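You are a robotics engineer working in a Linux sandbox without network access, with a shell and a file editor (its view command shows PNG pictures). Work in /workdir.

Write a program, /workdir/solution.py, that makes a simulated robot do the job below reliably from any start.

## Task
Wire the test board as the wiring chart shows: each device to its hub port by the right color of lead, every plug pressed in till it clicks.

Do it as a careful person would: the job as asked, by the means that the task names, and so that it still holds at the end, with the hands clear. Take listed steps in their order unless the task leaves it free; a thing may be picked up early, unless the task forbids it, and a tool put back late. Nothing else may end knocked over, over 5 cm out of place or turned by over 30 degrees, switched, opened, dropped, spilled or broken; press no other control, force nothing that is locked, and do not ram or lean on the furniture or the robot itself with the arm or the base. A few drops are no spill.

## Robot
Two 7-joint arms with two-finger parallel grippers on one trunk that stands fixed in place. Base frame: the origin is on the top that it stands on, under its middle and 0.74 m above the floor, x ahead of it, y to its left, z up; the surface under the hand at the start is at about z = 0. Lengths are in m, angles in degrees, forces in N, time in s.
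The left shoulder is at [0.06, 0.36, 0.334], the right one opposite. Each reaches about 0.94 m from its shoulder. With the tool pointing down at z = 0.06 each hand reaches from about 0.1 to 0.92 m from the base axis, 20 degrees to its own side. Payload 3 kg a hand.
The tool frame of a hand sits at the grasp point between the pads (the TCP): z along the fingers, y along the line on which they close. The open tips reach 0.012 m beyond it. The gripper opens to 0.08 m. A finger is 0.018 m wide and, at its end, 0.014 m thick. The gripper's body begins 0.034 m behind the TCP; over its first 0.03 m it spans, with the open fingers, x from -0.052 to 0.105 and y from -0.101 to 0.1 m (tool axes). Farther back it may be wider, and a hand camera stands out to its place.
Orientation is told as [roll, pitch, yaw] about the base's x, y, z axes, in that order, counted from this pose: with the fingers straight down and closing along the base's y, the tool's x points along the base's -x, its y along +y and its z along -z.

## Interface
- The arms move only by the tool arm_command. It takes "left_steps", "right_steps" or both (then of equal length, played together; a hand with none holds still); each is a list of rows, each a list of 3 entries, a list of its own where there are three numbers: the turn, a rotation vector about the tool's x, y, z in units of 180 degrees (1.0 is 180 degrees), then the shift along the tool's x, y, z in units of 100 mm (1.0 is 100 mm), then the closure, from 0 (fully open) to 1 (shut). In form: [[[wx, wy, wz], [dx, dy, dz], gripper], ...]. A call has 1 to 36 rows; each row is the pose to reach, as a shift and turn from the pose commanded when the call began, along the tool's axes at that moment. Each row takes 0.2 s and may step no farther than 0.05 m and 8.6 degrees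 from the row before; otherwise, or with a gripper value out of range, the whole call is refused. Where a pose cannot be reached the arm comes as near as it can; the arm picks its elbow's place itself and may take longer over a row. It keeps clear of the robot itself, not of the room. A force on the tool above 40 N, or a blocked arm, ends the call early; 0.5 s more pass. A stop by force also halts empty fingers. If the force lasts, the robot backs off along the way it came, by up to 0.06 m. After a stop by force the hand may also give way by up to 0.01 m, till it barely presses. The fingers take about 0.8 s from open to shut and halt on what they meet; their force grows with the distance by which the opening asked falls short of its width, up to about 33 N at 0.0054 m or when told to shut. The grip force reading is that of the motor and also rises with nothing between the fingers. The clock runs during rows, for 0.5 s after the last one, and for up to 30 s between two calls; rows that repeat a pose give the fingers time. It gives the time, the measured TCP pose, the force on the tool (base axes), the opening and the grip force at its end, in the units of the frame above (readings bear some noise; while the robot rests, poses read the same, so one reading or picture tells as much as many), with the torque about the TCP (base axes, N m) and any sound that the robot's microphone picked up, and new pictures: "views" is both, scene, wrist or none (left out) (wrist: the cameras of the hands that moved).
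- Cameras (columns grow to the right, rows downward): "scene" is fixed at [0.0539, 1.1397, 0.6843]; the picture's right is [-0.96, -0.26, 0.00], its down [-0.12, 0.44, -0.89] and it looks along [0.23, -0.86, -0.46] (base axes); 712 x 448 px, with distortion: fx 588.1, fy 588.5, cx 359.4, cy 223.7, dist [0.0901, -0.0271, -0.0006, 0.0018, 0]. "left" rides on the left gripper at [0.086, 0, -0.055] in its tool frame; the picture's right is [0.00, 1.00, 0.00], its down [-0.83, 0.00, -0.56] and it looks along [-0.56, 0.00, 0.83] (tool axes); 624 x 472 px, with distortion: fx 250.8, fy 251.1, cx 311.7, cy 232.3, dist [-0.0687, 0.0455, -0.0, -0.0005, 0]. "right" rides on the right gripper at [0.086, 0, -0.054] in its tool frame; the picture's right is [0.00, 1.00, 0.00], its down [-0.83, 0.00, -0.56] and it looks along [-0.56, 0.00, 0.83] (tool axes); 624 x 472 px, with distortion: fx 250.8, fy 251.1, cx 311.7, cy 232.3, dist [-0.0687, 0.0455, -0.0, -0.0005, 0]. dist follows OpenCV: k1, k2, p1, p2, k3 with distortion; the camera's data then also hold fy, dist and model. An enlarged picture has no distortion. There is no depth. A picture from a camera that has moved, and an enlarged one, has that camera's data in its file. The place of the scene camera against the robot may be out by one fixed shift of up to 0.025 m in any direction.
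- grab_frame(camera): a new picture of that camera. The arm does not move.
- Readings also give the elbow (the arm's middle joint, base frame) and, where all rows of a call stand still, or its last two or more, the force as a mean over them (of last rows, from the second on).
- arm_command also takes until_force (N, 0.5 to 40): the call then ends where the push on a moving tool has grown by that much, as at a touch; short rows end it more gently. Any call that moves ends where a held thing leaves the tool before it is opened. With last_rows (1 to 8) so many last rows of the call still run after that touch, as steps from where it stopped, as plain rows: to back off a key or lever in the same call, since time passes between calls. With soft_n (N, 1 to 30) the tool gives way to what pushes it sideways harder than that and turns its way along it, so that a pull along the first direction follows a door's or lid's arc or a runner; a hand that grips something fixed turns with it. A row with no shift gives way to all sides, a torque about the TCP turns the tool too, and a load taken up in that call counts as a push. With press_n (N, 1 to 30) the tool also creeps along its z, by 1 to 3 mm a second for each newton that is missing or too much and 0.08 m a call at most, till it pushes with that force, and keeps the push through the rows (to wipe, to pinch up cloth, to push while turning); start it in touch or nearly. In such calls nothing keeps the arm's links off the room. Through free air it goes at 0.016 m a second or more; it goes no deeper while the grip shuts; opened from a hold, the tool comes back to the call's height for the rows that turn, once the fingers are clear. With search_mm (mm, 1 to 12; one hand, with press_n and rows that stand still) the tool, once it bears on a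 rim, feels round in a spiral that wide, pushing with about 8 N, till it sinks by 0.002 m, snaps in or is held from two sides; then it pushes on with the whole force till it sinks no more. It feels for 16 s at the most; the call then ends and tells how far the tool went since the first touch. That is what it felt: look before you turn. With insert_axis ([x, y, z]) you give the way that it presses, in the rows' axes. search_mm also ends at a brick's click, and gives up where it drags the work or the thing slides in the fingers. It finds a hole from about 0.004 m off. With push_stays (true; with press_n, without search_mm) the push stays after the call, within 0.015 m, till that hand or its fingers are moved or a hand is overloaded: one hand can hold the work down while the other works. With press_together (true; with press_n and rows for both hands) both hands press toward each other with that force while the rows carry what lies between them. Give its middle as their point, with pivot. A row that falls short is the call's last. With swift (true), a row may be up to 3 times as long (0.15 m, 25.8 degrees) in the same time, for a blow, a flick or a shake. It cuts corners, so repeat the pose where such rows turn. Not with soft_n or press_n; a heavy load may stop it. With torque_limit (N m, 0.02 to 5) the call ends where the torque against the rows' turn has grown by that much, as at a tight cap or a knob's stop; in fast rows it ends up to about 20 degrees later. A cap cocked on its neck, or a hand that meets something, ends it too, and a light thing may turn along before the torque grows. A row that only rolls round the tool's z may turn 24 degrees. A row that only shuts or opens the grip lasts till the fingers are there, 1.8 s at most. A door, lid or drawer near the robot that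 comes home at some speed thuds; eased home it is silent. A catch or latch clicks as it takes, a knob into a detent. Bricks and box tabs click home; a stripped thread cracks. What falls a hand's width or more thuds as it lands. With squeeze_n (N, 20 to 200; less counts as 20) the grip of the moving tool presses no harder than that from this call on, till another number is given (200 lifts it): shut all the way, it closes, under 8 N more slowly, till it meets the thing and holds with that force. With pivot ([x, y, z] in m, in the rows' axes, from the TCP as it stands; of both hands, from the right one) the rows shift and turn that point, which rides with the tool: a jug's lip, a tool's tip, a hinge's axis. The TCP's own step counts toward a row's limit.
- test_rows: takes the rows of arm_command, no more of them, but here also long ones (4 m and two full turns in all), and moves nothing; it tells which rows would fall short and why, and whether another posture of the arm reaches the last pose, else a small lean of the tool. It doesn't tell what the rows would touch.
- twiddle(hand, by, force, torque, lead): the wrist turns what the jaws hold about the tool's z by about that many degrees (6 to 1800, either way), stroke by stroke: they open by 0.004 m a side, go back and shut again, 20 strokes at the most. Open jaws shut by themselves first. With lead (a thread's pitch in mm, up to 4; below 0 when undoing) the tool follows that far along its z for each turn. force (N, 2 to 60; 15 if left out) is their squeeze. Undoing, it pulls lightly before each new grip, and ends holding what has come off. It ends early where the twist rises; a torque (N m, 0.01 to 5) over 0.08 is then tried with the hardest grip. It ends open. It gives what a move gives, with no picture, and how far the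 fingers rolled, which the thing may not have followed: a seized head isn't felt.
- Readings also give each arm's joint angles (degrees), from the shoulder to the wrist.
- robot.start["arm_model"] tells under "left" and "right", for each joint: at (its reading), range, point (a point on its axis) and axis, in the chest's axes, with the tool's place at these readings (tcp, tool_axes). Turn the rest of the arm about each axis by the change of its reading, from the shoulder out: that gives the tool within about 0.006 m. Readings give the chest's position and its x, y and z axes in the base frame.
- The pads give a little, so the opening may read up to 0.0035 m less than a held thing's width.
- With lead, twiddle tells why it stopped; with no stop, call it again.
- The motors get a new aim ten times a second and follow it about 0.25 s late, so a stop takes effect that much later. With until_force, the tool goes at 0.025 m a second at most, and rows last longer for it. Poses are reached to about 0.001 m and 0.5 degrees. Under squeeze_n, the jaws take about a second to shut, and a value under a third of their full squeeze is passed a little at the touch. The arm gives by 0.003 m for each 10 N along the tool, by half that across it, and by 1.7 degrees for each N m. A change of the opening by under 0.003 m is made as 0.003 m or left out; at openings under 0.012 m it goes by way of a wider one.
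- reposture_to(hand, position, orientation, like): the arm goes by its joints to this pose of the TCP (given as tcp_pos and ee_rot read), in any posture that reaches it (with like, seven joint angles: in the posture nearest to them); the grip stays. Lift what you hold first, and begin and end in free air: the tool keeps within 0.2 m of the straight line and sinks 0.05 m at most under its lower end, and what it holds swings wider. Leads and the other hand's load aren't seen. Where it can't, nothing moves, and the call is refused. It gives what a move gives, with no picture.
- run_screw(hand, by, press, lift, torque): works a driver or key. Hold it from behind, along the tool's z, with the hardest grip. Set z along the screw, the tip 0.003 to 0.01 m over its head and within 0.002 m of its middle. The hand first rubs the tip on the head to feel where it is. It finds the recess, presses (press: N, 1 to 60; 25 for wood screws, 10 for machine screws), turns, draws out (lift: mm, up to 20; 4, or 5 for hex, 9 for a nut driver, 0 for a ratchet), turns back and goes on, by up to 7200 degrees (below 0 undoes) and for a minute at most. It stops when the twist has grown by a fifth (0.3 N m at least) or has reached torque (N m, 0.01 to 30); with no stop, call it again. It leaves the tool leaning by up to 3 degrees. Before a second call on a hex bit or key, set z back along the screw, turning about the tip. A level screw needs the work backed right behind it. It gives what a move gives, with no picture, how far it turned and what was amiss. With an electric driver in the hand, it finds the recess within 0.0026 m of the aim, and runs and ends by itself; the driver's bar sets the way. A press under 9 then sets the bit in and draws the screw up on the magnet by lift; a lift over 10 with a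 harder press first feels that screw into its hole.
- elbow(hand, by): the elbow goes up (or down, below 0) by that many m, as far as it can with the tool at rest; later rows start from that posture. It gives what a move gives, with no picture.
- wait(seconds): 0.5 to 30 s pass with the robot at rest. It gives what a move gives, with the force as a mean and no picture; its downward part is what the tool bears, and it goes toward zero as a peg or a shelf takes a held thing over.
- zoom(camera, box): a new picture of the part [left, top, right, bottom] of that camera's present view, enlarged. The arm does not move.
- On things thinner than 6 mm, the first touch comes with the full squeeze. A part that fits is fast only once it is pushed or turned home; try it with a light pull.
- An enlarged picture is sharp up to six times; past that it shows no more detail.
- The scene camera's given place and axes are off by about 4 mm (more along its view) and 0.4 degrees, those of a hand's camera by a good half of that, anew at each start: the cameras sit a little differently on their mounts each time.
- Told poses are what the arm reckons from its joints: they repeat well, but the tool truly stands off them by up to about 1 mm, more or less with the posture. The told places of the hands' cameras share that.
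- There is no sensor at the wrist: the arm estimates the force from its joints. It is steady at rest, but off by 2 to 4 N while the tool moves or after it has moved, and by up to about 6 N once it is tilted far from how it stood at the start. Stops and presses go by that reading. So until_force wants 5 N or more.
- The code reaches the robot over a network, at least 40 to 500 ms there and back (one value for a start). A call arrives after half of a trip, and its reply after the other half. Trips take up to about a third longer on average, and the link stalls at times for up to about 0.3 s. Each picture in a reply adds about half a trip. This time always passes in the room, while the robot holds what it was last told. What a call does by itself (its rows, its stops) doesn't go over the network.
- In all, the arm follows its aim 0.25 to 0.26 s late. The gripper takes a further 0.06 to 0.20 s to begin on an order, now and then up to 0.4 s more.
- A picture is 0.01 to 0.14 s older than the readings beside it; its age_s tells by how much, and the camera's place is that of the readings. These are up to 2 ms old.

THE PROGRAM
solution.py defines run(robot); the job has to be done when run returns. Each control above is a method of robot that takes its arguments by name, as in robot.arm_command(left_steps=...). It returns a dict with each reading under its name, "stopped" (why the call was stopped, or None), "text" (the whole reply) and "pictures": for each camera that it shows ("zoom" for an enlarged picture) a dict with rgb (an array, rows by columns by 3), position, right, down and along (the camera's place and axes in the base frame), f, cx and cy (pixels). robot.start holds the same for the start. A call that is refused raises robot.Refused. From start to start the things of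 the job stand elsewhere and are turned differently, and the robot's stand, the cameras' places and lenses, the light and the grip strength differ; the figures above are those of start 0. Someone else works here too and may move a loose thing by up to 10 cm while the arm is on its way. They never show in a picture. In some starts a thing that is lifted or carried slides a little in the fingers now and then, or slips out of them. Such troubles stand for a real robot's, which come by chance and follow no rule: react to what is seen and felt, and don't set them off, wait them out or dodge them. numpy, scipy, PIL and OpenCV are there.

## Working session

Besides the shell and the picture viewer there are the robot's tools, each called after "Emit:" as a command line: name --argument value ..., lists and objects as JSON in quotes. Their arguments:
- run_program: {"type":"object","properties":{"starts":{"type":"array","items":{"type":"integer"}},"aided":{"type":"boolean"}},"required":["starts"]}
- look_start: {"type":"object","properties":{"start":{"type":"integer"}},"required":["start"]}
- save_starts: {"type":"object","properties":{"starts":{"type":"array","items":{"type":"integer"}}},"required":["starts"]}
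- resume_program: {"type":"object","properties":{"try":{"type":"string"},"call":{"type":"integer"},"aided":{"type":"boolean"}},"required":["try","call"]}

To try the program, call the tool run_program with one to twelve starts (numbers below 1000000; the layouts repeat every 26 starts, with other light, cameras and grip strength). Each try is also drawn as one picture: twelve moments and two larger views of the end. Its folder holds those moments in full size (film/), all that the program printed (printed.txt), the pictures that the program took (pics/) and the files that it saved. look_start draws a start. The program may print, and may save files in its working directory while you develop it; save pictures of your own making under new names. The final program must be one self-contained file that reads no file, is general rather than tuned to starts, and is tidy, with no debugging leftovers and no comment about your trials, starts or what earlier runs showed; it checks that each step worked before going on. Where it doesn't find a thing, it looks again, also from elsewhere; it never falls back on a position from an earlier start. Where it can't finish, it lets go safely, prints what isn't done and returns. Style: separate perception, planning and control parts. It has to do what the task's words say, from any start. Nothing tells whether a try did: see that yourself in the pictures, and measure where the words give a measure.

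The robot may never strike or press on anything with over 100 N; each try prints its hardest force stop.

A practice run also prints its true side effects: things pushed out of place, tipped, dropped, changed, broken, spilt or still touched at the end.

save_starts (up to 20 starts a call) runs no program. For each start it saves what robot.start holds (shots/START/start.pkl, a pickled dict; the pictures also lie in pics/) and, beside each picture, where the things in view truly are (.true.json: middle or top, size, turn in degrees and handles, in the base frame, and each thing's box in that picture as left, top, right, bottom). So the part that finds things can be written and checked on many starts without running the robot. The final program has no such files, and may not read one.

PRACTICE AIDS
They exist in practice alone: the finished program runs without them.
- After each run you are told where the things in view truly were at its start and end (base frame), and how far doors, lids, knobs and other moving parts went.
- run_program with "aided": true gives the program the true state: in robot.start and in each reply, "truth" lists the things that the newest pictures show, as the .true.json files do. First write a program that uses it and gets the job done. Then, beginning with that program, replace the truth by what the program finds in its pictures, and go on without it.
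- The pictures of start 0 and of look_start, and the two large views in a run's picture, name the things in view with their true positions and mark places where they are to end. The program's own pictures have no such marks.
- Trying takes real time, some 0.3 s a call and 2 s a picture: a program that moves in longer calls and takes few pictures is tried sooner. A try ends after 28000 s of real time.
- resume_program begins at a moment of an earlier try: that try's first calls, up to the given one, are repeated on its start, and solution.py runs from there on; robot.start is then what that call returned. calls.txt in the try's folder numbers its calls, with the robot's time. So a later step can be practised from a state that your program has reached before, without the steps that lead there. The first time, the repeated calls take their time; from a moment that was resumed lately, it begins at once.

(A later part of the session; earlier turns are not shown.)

```bash
cd /workdir && cat src/f_control.py | head -400
```

```text
# ======================================================================================
# Control
# ======================================================================================

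SETBACKS = (Trouble, ValueError, IndexError, cv2.error)
MOST_EFFORT = 60  # a wire that has cost this much is given up
MOST_DRAGS = 4
VIEWPOINTS = ((0.0, 0.0), (-0.05, 0.25), (0.0, -0.2), (0.12, 0.0))  # shifts of an overview, ahead and inward


class Rig:
    """The robot's calls, in terms of poses and finger openings."""

    def __init__(self, robot):
        self.robot = robot
        self.state = robot.start
        self.closure = {hand: 1 - WIDE / 0.08 for hand in HANDS}
        self.pops = 0  # how often a plug was heard to come out since the last inspection

    def pose(self, hand):
        rotation = Rotation.from_euler("xyz", self.state[f"{hand}_ee_rot"], degrees=True).as_matrix()
        return pose_of(rotation @ TOOL_DOWN, self.state[f"{hand}_tcp_pos"])

    def joints(self, hand):
        return np.array(self.state[f"{hand}_joint angles"], float)

    def gap(self, hand):
        return self.state[f"{hand}_finger_gap"]

    def holds(self, hand):
        return self.closure[hand] == 1 and self.gap(hand) > 0.002

    def heard_click(self):
        return any(sound in str(self.state["heard"]) for sound in ("snap", "click"))

    def call(self, control, **arguments):
        try:
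            self.state = {**self.state, "heard": "", **getattr(self.robot, control)(**arguments)}
        except self.robot.Refused as refusal:
            raise Trouble(f"the robot refused {control}: {refusal}") from None
        self.pops += "pop" in str(self.state["heard"])
        dev_call(self, control, arguments)  # DEV
        return self.state

    def rows(self, hand, steps, **options):
        """Play (rotation vector, shift) steps, counted from where the tool was last told to be."""
        rows = [[(spin / np.pi).tolist(), (shift * 10).tolist(), float(self.closure[hand])] for spin, shift in steps]
        return self.call("arm_command", **{f"{hand}_steps": rows}, **options)

    def line(self, hand, pose, stride=0.025, **options):
        """Take the tool straight to a pose and let it settle there."""
        spin, shift = pose_step(self.pose(hand), pose)
        count = int(np.clip(np.ceil(max(np.linalg.norm(shift) / stride, np.degrees(np.linalg.norm(spin)) / 6)), 1, 35))
        shares = np.append(np.arange(1, count + 1) / count, 1)
        return self.rows(hand, [(spin * share, shift * share) for share in shares], **options)

    def push(self, hand, shifts):
        """Move the tool's aim through shifts in the base frame; against resistance this builds up force."""
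        return self.rows(hand, [(np.zeros(3), shift) for shift in np.vstack([shifts, shifts[-1]]) @ self.pose(hand)[:3, :3]])

    def stay(self, hand, count=2, **options):
        return self.rows(hand, [(np.zeros(3), np.zeros(3))] * count, **options)

    def set_fingers(self, hand, opening):
        closure = 1 - opening / 0.08
        if closure != self.closure[hand]:
            self.closure[hand] = closure
            self.stay(hand, 3)

    def glide(self, hand, poses):
        """Take the tool through poses that lie close together."""
        for first in range(0, len(poses), 20):
            part = list(poses[first:first + 20])
            if self.rows(hand, [pose_step(self.pose(hand), pose) for pose in part + part[-1:]])["stopped"]:
                break

    def reposture(self, hand, pose, joints):
        """Go to a posture by the joints.  Tells whether the robot took the order."""
        angles = roll_pitch_yaw(pose[:3, :3] @ TOOL_DOWN)
        try:
            self.call("reposture_to", hand=hand, position=pose[:3, 3].tolist(), orientation=angles, like=joints.tolist())
        except Trouble:
            dev_note("refused", joints.round())  # DEV
            return False
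        return True

    def wait(self, seconds):
        self.call("wait", seconds=seconds)

    def snapshot(self, hand):
        return self.call("grab_frame", camera=hand)["pictures"][hand]


class Job:
    """Surveys the bench, then connects one plug after the other."""

    def __init__(self, robot):
        self.rig = Rig(robot)
        self.bench = Bench()
        self.planner = Planner(robot.start, self.bench)
        self.gains, self.mounts = {}, {hand: np.eye(4) for hand in HANDS}
        self.boards = {}  # the board's pose as each arm reckons it
        self.wires = []
        self.wire = None  # the one in hand
        self.held = {}  # hand -> plug in its axes, in the order in which they were gripped
        self.escort = None  # the one begun last
        self.failures = 0  # steps in a row that did not work out

    # ---- what is known ---------------------------------------------------------------

    def open_holes(self, wire):
        return [hole for hole in self.bench.board.holes_of(wire) if hole not in self.bench.seated]

    def wires_to_do(self):
        return [wire for wire in self.wires if self.open_holes(wire) and wire.effort < MOST_EFFORT]

    def wires_at_issue(self):
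        return self.wires_to_do() if self.wire is None else [self.wire]

    def seated_hole(self, wire):
        return next((hole for hole in self.bench.board.holes_of(wire) if hole in self.bench.seated), None)

    def seat(self, hand, hole):
        """Where a plug stands in this hole, as one arm reckons it."""
        return Plug(self.boards[hand].holes[hole] - PIN_LENGTH * UP, -UP)

    def load(self, hand):
        if hand not in self.held:
            return None
        other, hole = OTHER[hand], self.seated_hole(self.wire)
        if other in self.held:
            return Load(self.held[hand], anchor=place(self.rig.pose(other), self.held[other].at(PLUG_LENGTH)))
        return Load(self.held[hand], hole is None, None if hole is None else self.bench.cable_exit(hole))

    def check_grips(self):
        for hand in list(self.held):
            if not self.rig.holds(hand):
                del self.held[hand]
                raise Trouble(f"the {self.wire.colour} plug slipped out of the {hand} hand")

    # ---- moving ----------------------------------------------------------------------

    def is_at(self, hand, joints):
        spin, shift = pose_step(self.rig.pose(hand), self.planner.arms[hand].tool(joints))
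        return np.abs(joints - self.rig.joints(hand)).max() < 8 and np.linalg.norm(shift) < 0.003 and np.linalg.norm(spin) < 0.02

    def follow(self, hand, postures):
        arm = self.planner.arms[hand]
        for joints in postures:
            pose = arm.tool(joints)
            if not self.rig.reposture(hand, pose, joints):
                self.rig.glide(hand, arm.sweep(self.rig.joints(hand), joints))
            stopped = self.rig.state["stopped"]
            self.check_grips()
            if stopped or np.linalg.norm(self.rig.pose(hand)[:3, 3] - pose[:3, 3]) > 0.01:
                raise Trouble(f"the {hand} arm did not get through: {stopped}")

    def travel(self, hand, joints, load=None):
        if not self.is_at(hand, joints):
            self.follow(hand, self.planner.route(hand, self.rig.joints(hand), joints, self.rig.joints(OTHER[hand]),
                                                 load or self.load(hand), self.load(OTHER[hand])))

    def park(self, hand):
        self.travel(hand, PARKED)

    def move_straight(self, hand, pose, tolerance=0.003, **options):
        for _ in range(2):
            stopped = self.rig.line(hand, pose, **options)["stopped"]
            self.check_grips()
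            spin, shift = pose_step(self.rig.pose(hand), pose)
            if max(np.linalg.norm(shift), 0.08 * np.linalg.norm(spin)) < tolerance:
                return
            if stopped:
                break
        raise Trouble(f"the {hand} hand fell short of its aim: {stopped}")

    def go_and_look(self, hand, poses, costs=0.0):
        """Go to the best of the poses that can be reached, and take a picture."""
        now, other = self.rig.joints(hand), self.rig.joints(OTHER[hand])
        reaches = self.planner.reaches(hand, poses, costs, least=0.025, other=other)
        if not reaches:
            raise Trouble(f"the {hand} hand cannot get to where it should look from")
        self.travel(hand, min(reaches, key=lambda reach: reach.cost + np.abs(reach.joints - now).max() / 100).joints)
        return self.look(hand)

    # ---- looking ---------------------------------------------------------------------

    def look(self, hand, pause=0.5):
        self.rig.wait(pause)
        data = self.rig.snapshot(hand)
        if hand not in self.gains:
            self.gains[hand] = white_balance(Picture(data))
        fingers = carried(self.rig.pose(hand)[None], finger_balls(self.rig.gap(hand)))[0]
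        other = self.planner.shape(OTHER[hand], self.rig.joints(OTHER[hand]))[0]
        blockers = np.vstack([fingers, other] + [arm.foot for arm in self.planner.arms.values()])
        dev_picture(self, hand, blockers, data)  # DEV
        return Picture(data, self.gains[hand], self.mounts[hand], blockers)

    def overview(self, hand, ahead, inward):
        """A picture of one half of the bench."""
        side = 1 if hand == "left" else -1
        self.park(OTHER[hand])
        return self.go_and_look(hand, pose_of(turn([0, 1, 0], 15) @ TOOL_DOWN, [0.38 + ahead, side * (0.27 - inward), 0.42]))

    def survey(self):
        """Find the board and the chart, read the chart and calibrate the hands' cameras."""
        for hand in HANDS:
            pose = self.rig.pose(hand)
            self.move_straight(hand, shifted(pose, [-0.03, 0.0, max(0.42 - pose[2, 3], 0.0)]), 0.02)
        for hand in HANDS:
            board = self.locate_board(hand)
            if not self.wires:
                self.locate_chart(hand)
            self.calibrate_camera(hand, board)
        self.find_leads()

    def locate_board(self, hand):
        for ahead, inward in ((-0.03, 0.27), (0.0, 0.1), (0.05, 0.37), (0.1, 0.2)):
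            board = find_board(self.overview(hand, ahead, inward))
            if board is not None:
                self.bench.board = self.bench.board or board
                return board
        raise Trouble("the test board is not to be seen")

    def locate_chart(self, hand):
        y = self.bench.board.middle[1]
        for position, pitch in (((0.36, y, 0.4), -15), ((0.38, y - 0.12, 0.45), -10), ((0.38, y + 0.12, 0.45), -10),
                                ((0.33, y, 0.5), -20)):
            picture = self.go_and_look(hand, pose_of(turn([0, 1, 0], pitch) @ TOOL_DOWN, position))
            chart = find_chart(picture)
            wires = chart and read_chart(picture, chart)
            if wires:
                self.bench.chart, self.wires = chart, wires
                return
        raise Trouble("the wiring chart cannot be read")

    def calibrate_camera(self, hand, board):
        side, sightings = 1 if hand == "left" else -1, []
        for yaw, height in ((0, 0.17), (-100, 0.15), (-190, 0.17), (30, 0.2), (-60, 0.13)):
            poses = [pose_of(turn(UP, side * yaw) @ TOOL_DOWN, flat(board.middle) + [ahead, 0, height]) for ahead in (0, 0.03)]
            picture = self.go_and_look(hand, poses, [0, 1])
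            rings = find_rings(picture, board if sightings else find_board(picture) or board)
            if len(rings) < 6:
                continue
            sightings.append((picture, rings))
            board, self.mounts[hand], misses = calibrate(sightings, board)
            dev_note("calibrate", hand, board.pose[:3, 3], board.yaw, len(rings), np.median(misses), misses.max(), self.mounts[hand][:3, 3])  # DEV
            if len(sightings) >= 3 and np.median(misses) < 1.5:
                self.boards[hand] = self.bench.board = board
                return
        raise Trouble(f"the {hand} camera does not make out the sockets")

    def missing(self, colour):
        """How many plugs of a lead are neither seated nor known to lie somewhere."""
        return 2 - list(self.bench.seated.values()).count(colour) - len(self.bench.loose[colour])

    def find_leads(self, colours=tuple(LEAD_HUES)):
        """Look over the bench till all loose plugs of these leads are found."""
        for colour in colours:
            self.bench.loose[colour] = []
        for ahead, inward in np.roll(VIEWPOINTS, -self.failures, axis=0):
            for hand in HANDS[::-1]:
                picture = self.overview(hand, ahead, inward)
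                note_bins(self.bench, picture)
                note_leads(self.bench, picture, self.rig.pose(hand)[:3, 3], 0.33)
            if not any(self.missing(colour) for colour in colours):
                return

    def side_view(self, hand, yaw):
        """A slanting picture of the board; it is taken from the hand's own side at a yaw of 90."""
        self.park(OTHER[hand])
        options = list(product((yaw, yaw - 20, yaw + 20), (0.25, 0.32)))
        turns = [turn(UP, -way if hand == "left" else way) for way, _ in options]
        poses = [pose_of(rotation @ TOOL_DOWN, flat(self.bench.board.middle) + rotation @ [-height / 2, 0, height])
                 for rotation, (_, height) in zip(turns, options)]
        return self.go_and_look(hand, poses, [abs(way - yaw) / 20 + 10 * height for way, height in options])

    def inspect(self):
        """Look whether each plug still stands in its hole; one that does not counts as loose again."""
        pictures = []
        for hand, yaw in product(HANDS, (90, 160)):
            with suppress(Trouble):
                pictures.append(self.side_view(hand, yaw))
        for hole in vacated_holes(pictures, self.bench, self.rig.pops):
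            print(f"Setback: a {self.bench.seated.pop(hole)} plug is no longer in its hole")
        self.rig.pops = 0

    # ---- handling a plug -------------------------------------------------------------

    def approach(self, grasp, plug, any_way):
        """Go over a plug and look again, till the grasp that was planned suits what is seen."""
        hand, colour = grasp.hand, self.wire.colour
        self.park(OTHER[hand])
        for _ in range(4):
            self.rig.set_fingers(hand, grasp.opening)
            self.travel(hand, grasp.ready)
            far = self.look(hand)
            note_leads(self.bench, far, plug.middle, 0.16)
            plug = min(self.bench.loose[colour], key=lambda seen: np.linalg.norm(seen.middle - plug.middle), default=None)
            options = [] if plug is None else self.planner.grasps(hand, plug, any_way)
            if not options:
                raise Trouble(f"the {colour} plug is not where the {hand} hand can pick it up")
            here = self.rig.joints(hand)
            grasp = min(options, key=lambda option: option.cost + np.abs(option.ready - here).max() / 20)
            if np.abs(grasp.ready - here).max() > 15 or not far.shows(plug.middle, 100):
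                continue
            self.rig.set_fingers(hand, grasp.opening)
            self.move_straight(hand, backed_off(grasp.pose, 0.045))
            near = self.look(hand)
            views = [(picture, picture.lead_tint(colour)) for picture in (far, near)]
            seen = fit_plug(views, plug, UP, (0.003, 0.01, 0.01, 5, 20))
            dev_plug(self, "near", colour, seen)  # DEV
            if seen.match > 0.55 + 8 * np.linalg.norm(seen.middle - plug.middle):
                self.bench.loose[colour] = [seen if known is plug else known for known in self.bench.loose[colour]]
                options = self.planner.grasps(hand, seen, any_way)
                options = [option for option in options if np.abs(option.joints - grasp.joints).max() < 20]
                if options:
                    return options[0], seen
                if np.linalg.norm(seen.tip - plug.tip) < 0.004:
                    return replace(grasp, pose=shifted(grasp.pose, flat(seen.tip - plug.tip))), seen
            self.move_straight(hand, backed_off(grasp.pose, PICK_STANDOFF))
        raise Trouble(f"the {colour} plug could not be made out well enough")

    def keep_over(self, hand, plug):
        """Keep the open fingers round a plug that gives way as the hand bears on its arched cable."""
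        for _ in range(3):
            picture = self.look(hand)
            views = [(picture, picture.lead_tint(self.wire.colour))]
            fits = [fit_plug(views, Plug(plug.at(back), plug.axis), UP, (0.001, 0.005, 0.01, 3, 15)) for back in (0, 0.01, 0.02)]
            seen = max(fits, key=lambda fit: fit.match)
            shift = flat(seen.tip - plug.tip)
            dev_note("keep", seen.match, shift)  # DEV
            if seen.match < 0.55 or np.linalg.norm(shift) < 0.003:
                break
            self.move_straight(hand, shifted(self.rig.pose(hand), shift), stride=0.005, until_force=9)
            plug = seen
        return plug

    def grip(self, hand, plug, behind_tip):
        """Shut the fingers on a plug, and note how it must lie between them."""
        self.rig.set_fingers(hand, 0.0)
        if self.rig.gap(hand) < 0.01:
            raise Trouble(f"the {hand} hand missed the {self.wire.colour} plug")
        self.held[hand] = between_pads(plug.seen_from(self.rig.pose(hand)), behind_tip)

    def let_go(self, hand, opening, distance):
        self.held.pop(hand, None)
        self.rig.set_fingers(hand, opening)
        self.move_straight(hand, backed_off(self.rig.pose(hand), distance), 0.02)

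    def measure_held(self, hand, second_view=None, trusted=False):
        """Look how the plug lies in a hand.  Returns that hand's picture."""
        pictures = [self.look(hand)] + ([] if second_view is None else [second_view])
        self.check_grips()
        pose = self.rig.pose(hand)
        plug = fit_held_plug(pictures, self.wire.colour, self.held[hand].placed(pose), pose, trusted)
        dev_plug(self, "held " + hand, self.wire.colour, plug, pose)  # DEV
        if plug.match < 0.35:
            raise Trouble(f"the {self.wire.colour} plug cannot be made out in the {hand} hand")
        self.held[hand] = plug.seen_from(pose)
        return pictures[0]

    def pick(self, grasp, plug, any_way):
        """Pick a plug up from the bench."""
        hand, colour = grasp.hand, self.wire.colour
        try:
            grasp, plug = self.approach(grasp, plug, any_way)
        finally:
            self.bench.attempts.append(grasp)
        self.rig.set_fingers(hand, grasp.opening)
        self.move_straight(hand, backed_off(grasp.pose, 0.02))
        self.move_straight(hand, grasp.pose, stride=0.005, until_force=9)
        if self.seated_hole(self.wire) is not None:
            plug = self.keep_over(hand, plug)
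        self.bench.forget(colour)
        self.grip(hand, plug, BODY_MIDDLE if any_way else NUT_GRIP)
        self.move_straight(hand, backed_off(self.rig.pose(hand), 0.012), 0.02)
        if self.rig.gap(hand) > 2 * PLUG_RADIUS + 0.0015:
            self.let_go(hand, grasp.opening, PICK_STANDOFF)
            raise Trouble(f"the {hand} hand took hold of more than the {colour} plug")
        self.move_straight(hand, backed_off(self.rig.pose(hand), 0.058), 0.02)
        self.measure_held(hand)

    def unplug(self, grasp, hole):
        """Take a lead up by its seated plug, when its other one was let go or has come out."""
        hand, colour, seat = grasp.hand, self.wire.colour, self.seat(grasp.hand, hole)
        pose = pose_for(UPRIGHT, seat, grasp.pose[:3, 0])
        self.bench.attempts.append(grasp)
        self.park(OTHER[hand])
        self.rig.set_fingers(hand, NARROW)
        self.travel(hand, grasp.ready)
        self.move_straight(hand, backed_off(pose, HOLE_STANDOFF), until_force=9)
        self.move_straight(hand, pose, stride=0.005, until_force=9)
        self.grip(hand, seat, BODY_GRIP)
        self.move_straight(hand, backed_off(pose, HOLE_STANDOFF), 0.02, stride=0.005)
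        del self.bench.seated[hole]
        self.bench.forget(colour)
        self.rig.pops = max(self.rig.pops - 1, 0)
```

```bash
cd /workdir && cat src/f_control.py | tail -n +401
```

```text
        self.measure_held(hand, trusted=True)

    def lift(self, hand):
        """Raise a lead that has no end in a socket till it hangs free."""
        load, pose = self.load(hand), self.rig.pose(hand)
        if load.hanging and load.hanging_nut(pose)[2] < 0.07:
            lifts = self.planner.lifts(hand, self.rig.joints(hand), load)
            if not lifts:
                raise Trouble(f"there is no room to lift the {self.wire.colour} lead")
            self.travel(hand, lifts[0].joints, Load(load.plug))

    def hand_over(self, giver):
        """Pass a plug to the other hand: from a grip on its nut to one from behind, or the other way round."""
        taker, by_nut = OTHER[giver], is_held_by_nut(self.held[giver])
        self.escort = None
        self.rig.set_fingers(taker, WIDE)
        self.park(taker)
        self.lift(giver)
        if by_nut:
            pairs = self.planner.handovers(giver, self.rig.joints(giver), self.load(giver))
        else:
            pairs = self.planner.hand_backs(giver, self.rig.joints(taker), self.load(giver))
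        if not pairs:
            raise Trouble(f"the hands cannot meet with the {self.wire.colour} plug")
        giving, taking = pairs[0]
        self.travel(giver, giving.joints)
        self.travel(taker, taking.ready)
        self.measure_held(giver, self.look(taker))
        is_ready, pose_to_take = (is_held_by_nut, taking_pose) if by_nut else (has_free_nut, nut_pose)
        plug = self.held[giver].placed(self.rig.pose(giver))
        pose = pose_to_take(plug, self.rig.pose(giver))
        if not is_ready(self.held[giver]) or angle_between(pose[:3, 2], taking.pose[:3, 2]) > 15:
            raise Trouble(f"the {self.wire.colour} plug has slid in the {giver} hand")
        self.move_straight(taker, backed_off(pose, 0.045))
        self.move_straight(taker, pose, stride=0.01, until_force=10)
        self.grip(taker, plug, BODY_GRIP if by_nut else NUT_GRIP)
        self.let_go(giver, WIDE, 0.08)
        self.measure_held(taker, self.look(giver))

    def watch_hanging(self, hand, pose, calming, doubt=0.025):
        """Where a plug hangs, from looks at it till it has all but ceased to swing; None if it is not seen."""
        plugs = []
        self.rig.wait(calming)
        for count, pause in enumerate((0.5, 0.9, 0.6, 1.2, 0.75, 1.05, 0.5, 0.9, 0.6, 1.2)):
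            plug = find_hanging_plug(self.look(hand, pause), self.wire.colour, pose[:3, 3], pose[:3, 2], doubt)
            self.check_grips()
            if plug is not None:
                dev_plug(self, "hanging", self.wire.colour, plug, pose)  # DEV
                plugs = plugs[-2:] + [plug]
            if count == 3 and not plugs:
                return None
            if len(plugs) == 3 and np.ptp([seen.middle @ pose[:3, :3] for seen in plugs], axis=0) @ [0, 0.4, 1] < 0.011:
                break
        return Plug(np.mean([seen.tip for seen in plugs], axis=0), unit(sum(seen.axis for seen in plugs)))

    def present(self, escort):
        """Let a lead hang before the catching hand, and tell where its lower plug is.

        A kink in the cable may hold that plug tilted.  The lead is then turned till it leans sideways,
        so that the closing fingers set it straight.
        """
        hand, holder, pose = escort.catching.hand, escort.end.hand, escort.catching.pose
        twirls, sightings = {**self.planner.twirls(escort), 0: escort.path[0]}, {}
        for yaw in (yaw for yaw in (0, 50, -50, 100, -100) if yaw in twirls and len(sightings) < 2):
            self.travel(holder, twirls[yaw])
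            plug = self.watch_hanging(hand, pose, 12)
            if plug is not None and yaw == 0 and angle_between(plug.axis, -UP) < 12:
                return plug
            if plug is not None:
                sightings[yaw] = plug
        if not sightings:
            return None
        yaw = sideways_twirl(sightings, twirls, pose)
        dev_note("twirl", yaw, min(twirls), max(twirls))  # DEV
        self.travel(holder, twirls[yaw])
        return self.watch_hanging(hand, pose, 12)

    def catch(self, escort):
        """Hold the lead out, and take its hanging plug by the nut with the other hand."""
        hand, holder, pose = escort.catching.hand, escort.end.hand, escort.catching.pose
        self.rig.set_fingers(hand, OPEN)
        self.park(hand)
        self.lift(holder)
        self.travel(holder, escort.path[0])
        self.travel(hand, escort.catching.ready)
        self.escort = escort
        for attempt in range(3):
            plug = self.watch_hanging(hand, pose, 8, 0.004) if attempt else self.present(escort)
            if plug is None:
                raise Trouble(f"the hanging {self.wire.colour} plug is not to be seen")
            pose = pose_of(pose[:3, :3], plug.at(NUT_GRIP) + 0.001 * pose[:3, 2])
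            self.move_straight(hand, pose, stride=0.015)
            self.rig.set_fingers(hand, 0.0)
            if abs(self.rig.gap(hand) - 2 * PLUG_RADIUS) < 0.002:
                self.held[hand] = between_pads(plug.seen_from(backed_off(pose, 0.003)), NUT_GRIP)
                return
            self.rig.set_fingers(hand, OPEN)
            self.move_straight(hand, pose @ WATCHING)
        raise Trouble(f"the {hand} hand cannot catch the hanging {self.wire.colour} plug")

    def swap(self, escort):
        """Leave a hanging lead to the other hand, which takes it by the nut of its lower plug."""
        hand, away = escort.end.hand, unit(flat(escort.end.pose[:3, 3] - escort.catching.pose[:3, 3]))
        self.catch(escort)
        self.follow(hand, [*escort.path[1:], escort.end.joints])
        self.held.pop(hand)
        self.rig.set_fingers(hand, OPEN)
        self.move_straight(hand, shifted(self.rig.pose(hand), 0.05 * (UP + away)))

    def lay_down(self, hand):
        """Put what a hand holds on a free part of the bench, the hanging end first."""
        self.park(OTHER[hand])
        self.lift(hand)
        load = self.load(hand)
        above, laying = self.planner.laying(hand, load)
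        if laying is None:
            raise Trouble(f"there is no room to lay the {self.wire.colour} plug down")
        self.bench.attempts.append(laying)
        self.travel(hand, above)
        self.travel(hand, laying.ready, replace(load, hanging=False))
        self.move_straight(hand, laying.pose, 0.02, stride=0.01, until_force=9)
        self.let_go(hand, OPEN, 0.03)
        self.bench.attempts.pop()
        self.move_straight(hand, self.planner.arms[hand].tool(laying.ready), 0.02)

    def drag(self, pinching, end):
        """Draw a lead by its cable into the open, where its plugs can be picked up."""
        hand, colour, spot = pinching.hand, self.wire.colour, place(pinching.pose, 0.012 * UP)
        self.wire.drags += 1
        self.bench.attempts.append(pinching)
        self.park(OTHER[hand])
        self.rig.set_fingers(hand, NARROW)
        self.travel(hand, pinching.ready)
        note_leads(self.bench, self.look(hand), spot, 0.16)
        offsets = flat(self.bench.cables[colour] - spot)
        offsets = offsets[np.linalg.norm(offsets, axis=1) < 0.014]
        if len(offsets) < 3:
            raise Trouble(f"the {colour} cable is no longer where it was")
        pose = shifted(pinching.pose, offsets.mean(axis=0))
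        self.bench.loose[colour] = []
        self.move_straight(hand, shifted(pose, DRAG_HEIGHT * UP))
        self.move_straight(hand, pose, stride=0.0015, until_force=6)
        self.rig.set_fingers(hand, 0.0)
        if self.rig.gap(hand) < 0.001:
            raise Trouble(f"the {hand} hand missed the {colour} cable")
        self.move_straight(hand, shifted(pose, DRAG_HEIGHT * UP), 0.02)
        self.move_straight(hand, end, 0.02, stride=0.012)
        self.let_go(hand, NARROW, PICK_STANDOFF)

    def aim(self, hand, hole, side):
        """Bring the pin right over the hole.  Returns the tool's pose for the seated plug, and a picture."""
        seat = self.seat(hand, hole)
        for _ in range(3):
            before = self.held[hand]
            self.move_straight(hand, shifted(pose_for(before, seat, side), (PIN_LENGTH + 0.022) * UP), until_force=15)
            picture = self.measure_held(hand, trusted=True)
            if not is_held_upright(self.held[hand]):
                raise Trouble(f"the {self.wire.colour} plug has slid in the {hand} hand")
            if np.linalg.norm(self.held[hand].tip - before.tip) < 0.004:
                break
        return pose_for(self.held[hand], seat, side), picture

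    def clear_hole(self, hand, hole, seat, cable):
        """Push a cable off a socket with the pin of the held plug."""
        sweep = self.planner.sweep(hand, self.rig.joints(hand), hole, seat, self.held[hand], cable)
        dev_note("sweep", sweep)  # DEV
        if sweep is None:
            return
        start, end = (shifted(seat, shift + PIN_LENGTH * UP) for shift in sweep)
        self.move_straight(hand, shifted(start, 0.022 * UP))
        self.rig.line(hand, shifted(start, -0.003 * UP), stride=0.003, until_force=5)
        level = np.clip(self.rig.pose(hand)[2, 3] - start[2, 3], -0.0005, 0.001) + 0.0012
        dev_note("level", self.rig.pose(hand)[2, 3] - start[2, 3])  # DEV
        self.rig.line(hand, shifted(start, level * UP))
        self.rig.line(hand, shifted(end, level * UP), stride=0.003, until_force=10)
        self.move_straight(hand, shifted(seat, (PIN_LENGTH + 0.005) * UP))

    def press_in(self, hand, seat):
        """Feel for the hole and press the plug home.  Tells whether it clicked."""
        def offset():
            return self.rig.pose(hand)[:3, 3] - seat[:3, 3]

        self.move_straight(hand, shifted(seat, (PIN_LENGTH + 0.005) * UP), until_force=15)
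        self.rig.line(hand, shifted(seat, -0.002 * UP), stride=0.003, until_force=6)
        dev_note("touch", offset()[2])  # DEV
        if not self.rig.heard_click() and offset()[2] > 0.008:
            self.rig.stay(hand, 3, press_n=15, search_mm=5, insert_axis=(-seat[2, :3]).tolist())
            dev_note("searched", offset()[2], offset() @ seat[:3, :3])  # DEV
        if self.rig.heard_click() or offset()[2] > 0.008:
            return self.rig.heard_click()
        # A pin that found the hole from far off leans between the pads: going back sets it upright.
        side = unit(flat(seat[:3, 0]))
        back = (np.clip(offset() @ side, -0.001, 0.001) - offset() @ side) * side
        pressing = back - np.outer(np.linspace(0, offset()[2] + 0.006, 5), UP)
        rocking = np.outer([0.003, 0.003, -0.003, -0.003, 0.0], side) - 0.0015 * UP
        for shifts in (pressing, rocking, rocking):
            self.rig.push(hand, shifts)
            dev_note("pressed", offset()[2], self.rig.state[hand + "_force"], self.rig.state.get("heard"))  # DEV
            if self.rig.heard_click() or self.rig.state["stopped"]:
                break
        return self.rig.heard_click()

    def insert(self, insertion, hole):
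        hand = insertion.hand
        self.bench.attempts.append(insertion)
        for margin in (0.003, 0.014, 0.014):
            seat, picture = self.aim(hand, hole, insertion.pose[:3, 0])
            cable = cable_at_hole(picture, self.bench, hole, self.wire.colour, self.held[hand].placed(self.rig.pose(hand)))
            dev_note("cable", len(cable), np.linalg.norm(cable, axis=1).min() if len(cable) else None)  # DEV
            if np.sum(np.linalg.norm(cable, axis=1) < PLUG_RADIUS + margin) > 5:
                self.clear_hole(hand, hole, seat, cable)
            if self.press_in(hand, seat):
                self.bench.seated[hole] = self.wire.colour
                self.let_go(hand, NARROW, 0.1)
                return
            self.move_straight(hand, shifted(self.rig.pose(hand), HOLE_STANDOFF * UP), 0.02)
        raise Trouble(f"the {self.wire.colour} plug does not click in")

    def plug_in(self, hand, hole, plan):
        """Put an upright plug into its hole, by an escort or by a plain insertion."""
        if isinstance(plan, Escort):
            self.catch(plan)
            self.follow(hand, plan.path[1:])
            self.insert(plan.end, hole)
        else:
            self.park(OTHER[hand])
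            self.travel(hand, plan.ready)
            self.insert(plan, hole)

    # ---- the whole job ---------------------------------------------------------------

    def wiring(self, hand, wire, held=UPRIGHT):
        return self.planner.wiring(hand, self.open_holes(wire), self.seated_hole(wire), held)

    def picks(self, wire):
        """The ways to pick a loose plug up: what it costs to get the lead wired from there, and the arguments."""
        wiring = {hand: self.wiring(hand, wire)[0] for hand in HANDS}
        onward = {hand: min(wiring[OTHER[hand]], SWAP_COST + wiring[hand]) for hand in HANDS}
        for hand, plug, any_way in product(HANDS, self.bench.loose[wire.colour], (False, True)):
            cost = SWAP_COST + onward[OTHER[hand]] if any_way else onward[hand]
            if (hole := self.seated_hole(wire)) is not None:  # a cable that has to turn back may snag on a finger
                cost += 10 * (angle_between(plug.axis, flat(self.bench.board.holes[hole] - plug.middle)) < 70)
            for grasp in self.planner.grasps(hand, plug, any_way)[:1] if cost < np.inf else []:
                yield cost + grasp.cost, (grasp, plug, any_way)

    def unpluggings(self, wire, hole):
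        """The same for taking a lead up by its seated plug."""
        toward = next((plug.middle for plug in self.bench.loose[wire.colour]), None)
        for hand in HANDS:
            cost = UNPLUG_COST + self.planner.wiring(hand, self.bench.board.holes_of(wire))[0]
            for grasp in self.planner.insertions(hand, hole, toward, standoff=PICK_STANDOFF)[:1] if cost < np.inf else []:
                yield cost + grasp.cost, (grasp, hole)

    def ways_to_fetch(self, wire):
        """The ways to get hold of a lead, or to make that easier: cost, action and arguments."""
        ways = [(cost, self.pick, arguments) for cost, arguments in self.picks(wire)]
        hole, dragging = self.seated_hole(wire), DRAG_COST + 3 * wire.drags
        if hole is not None:
            ways += [(cost, self.unplug, arguments) for cost, arguments in self.unpluggings(wire, hole)]
        elif wire.drags < MOST_DRAGS and all(way[0] > dragging for way in ways):
            ways += [(dragging, self.drag, arguments) for arguments in self.planner.drags(wire.colour)[:1]]
        return ways

    def urgency(self, wire, reaches):
        """What speaks for doing a wire before the others, whose leads would be fetched by these reaches."""
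        bench, is_begun = self.bench, self.seated_hole(wire) is not None
        on_board = any(bench.height_under(plug.middle) > 0.02 for plug in bench.loose[wire.colour])
        arch = bench.arch(bench.board.holes_of(wire))
        hindrance = sum(hooking_cost(reach.pose, arch) for colour, reach in reaches.items() if colour != wire.colour)
        return 20 * is_begun + 10 * on_board - 2 * bench.holes_at_risk(wire, self.wires_to_do()) - 1.5 * hindrance

    def fetch(self):
        """Get hold of the lead that is best to go on with."""
        self.wire, options = None, []
        lost = [wire.colour for wire in self.wires_to_do() if self.missing(wire.colour)]
        if lost:
            self.find_leads(lost)
        for wire in self.wires_to_do():
            options += [(wire, *way) for way in sorted(self.ways_to_fetch(wire), key=lambda way: way[0])[:1]]
        if not options:
            raise Trouble("no plug can be picked up")
        reaches = {wire.colour: arguments[0] for wire, _, _, arguments in options}
        dev_note("fetch", ['%.1f %s %s %s %s' % (s[1] - self.urgency(s[0], reaches), s[0].colour, s[3][0].hand, s[3][0].pose[:2, 3].round(3), s[3][2] if len(s[3]) > 2 else s[2].__name__) + ' c%.1f' % s[1] for s in sorted(options, key=lambda s: s[1] - self.urgency(s[0], reaches))])  # DEV
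        self.wire, _, action, arguments = min(options, key=lambda option: option[1] - self.urgency(option[0], reaches))
        action(*arguments)

    def advance(self):
        """Take the next step, going by what the hands hold."""
        dev_step(self)  # DEV
        if not self.held:
            return self.fetch()
        (hand, held), = self.held.items()
        if self.failures < 2 and is_held_upright(held):
            _, hole, plan = self.wiring(hand, self.wire, held)
            if plan is not None:
                return self.plug_in(hand, hole, plan)
        if self.failures < 2 and is_held_by_nut(held):
            cost = self.wiring(OTHER[hand], self.wire)[0]
            if cost < np.inf and cost <= SWAP_COST + self.wiring(hand, self.wire)[0]:
                return self.hand_over(hand)
        if self.failures < 3 and self.load(hand).hanging and (escort := self.planner.swap(hand, held)):
            return self.swap(escort)
        if self.failures < 4 and has_free_nut(held):
            return self.hand_over(hand)
        return self.lay_down(hand)

    def retrace(self, hand):
        """Go back up the way of an escort, so that the lead is straight before its lower plug is let go."""
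        if self.escort is not None and self.escort.end.hand == hand:
            heights = self.planner.arms[hand].tool(self.escort.path)[:, 2, 3]
            self.follow(hand, self.escort.path[heights > self.rig.pose(hand)[2, 3]][::-1])

    def recover(self):
        """After a step that went wrong, get the hands clear, with one of them at most holding a plug."""
        self.held = {hand: plug for hand, plug in self.held.items() if self.rig.holds(hand)}
        for hand in self.held:
            pose = self.rig.pose(hand)
            if pose[2, 3] < 0.1:
                self.rig.line(hand, shifted(pose, (0.13 - pose[2, 3]) * UP))
        if len(self.held) == 2:
            holder, catcher = self.held
            with suppress(Trouble):
                self.retrace(holder)
            self.held.pop(catcher, None)
        for hand in HANDS:
            if hand not in self.held:
                if self.rig.closure[hand] == 1:
                    self.rig.set_fingers(hand, NARROW if self.rig.pose(hand)[2, 3] < 0.1 else WIDE)
                pose = self.planner.retreat(hand, self.rig.joints(hand), self.rig.joints(OTHER[hand]))
                if pose is not None:
                    self.rig.line(hand, pose)

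    def clear_hands(self):
        """Put down what is held, and take both hands out of the way as far as that goes."""
        for hand in list(self.held):
            with suppress(*SETBACKS):
                self.lay_down(hand)
        self.held, self.failures = {}, 0
        with suppress(*SETBACKS):
            self.recover()
        for hand in sorted(HANDS, key=lambda hand: -self.rig.pose(hand)[2, 3]):
            with suppress(*SETBACKS):
                self.park(hand)

    def try_step(self):
        try:
            self.advance()
            self.failures = 0
        except SETBACKS as trouble:
            print("Setback:", trouble)
            dev_setback(trouble)  # DEV
            self.failures += 1
            with suppress(*SETBACKS):
                self.recover()
        for wire in self.wires_at_issue():
            wire.effort += 1 + self.failures
            if self.failures:
                self.bench.loose[wire.colour] = []
        if self.wire is not None and self.wire.effort >= MOST_EFFORT:
            self.clear_hands()

    def wire_up(self):
        while self.wires_to_do():
            self.try_step()
            if not self.held and (self.rig.pops or not self.wires_to_do()):
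                self.inspect()

    def report(self):
        if not self.wires:
            print("Not done: none of the leads is wired.")
        for wire in self.wires:
            verdict = "Not done" if self.open_holes(wire) else "Done"
            print(f"{verdict}: {wire.colour} lead from device {wire.device + 1} to port {wire.port + 1}.")


def run(robot):
    job = Job(robot)
    try:
        dev_main(job)  # DEV
        job.survey()
        job.wire_up()
    except SETBACKS as trouble:
        print("Stopped:", trouble)
        dev_setback(trouble)  # DEV
    job.clear_hands()
    job.report()
    dev_end(job)  # DEV
```

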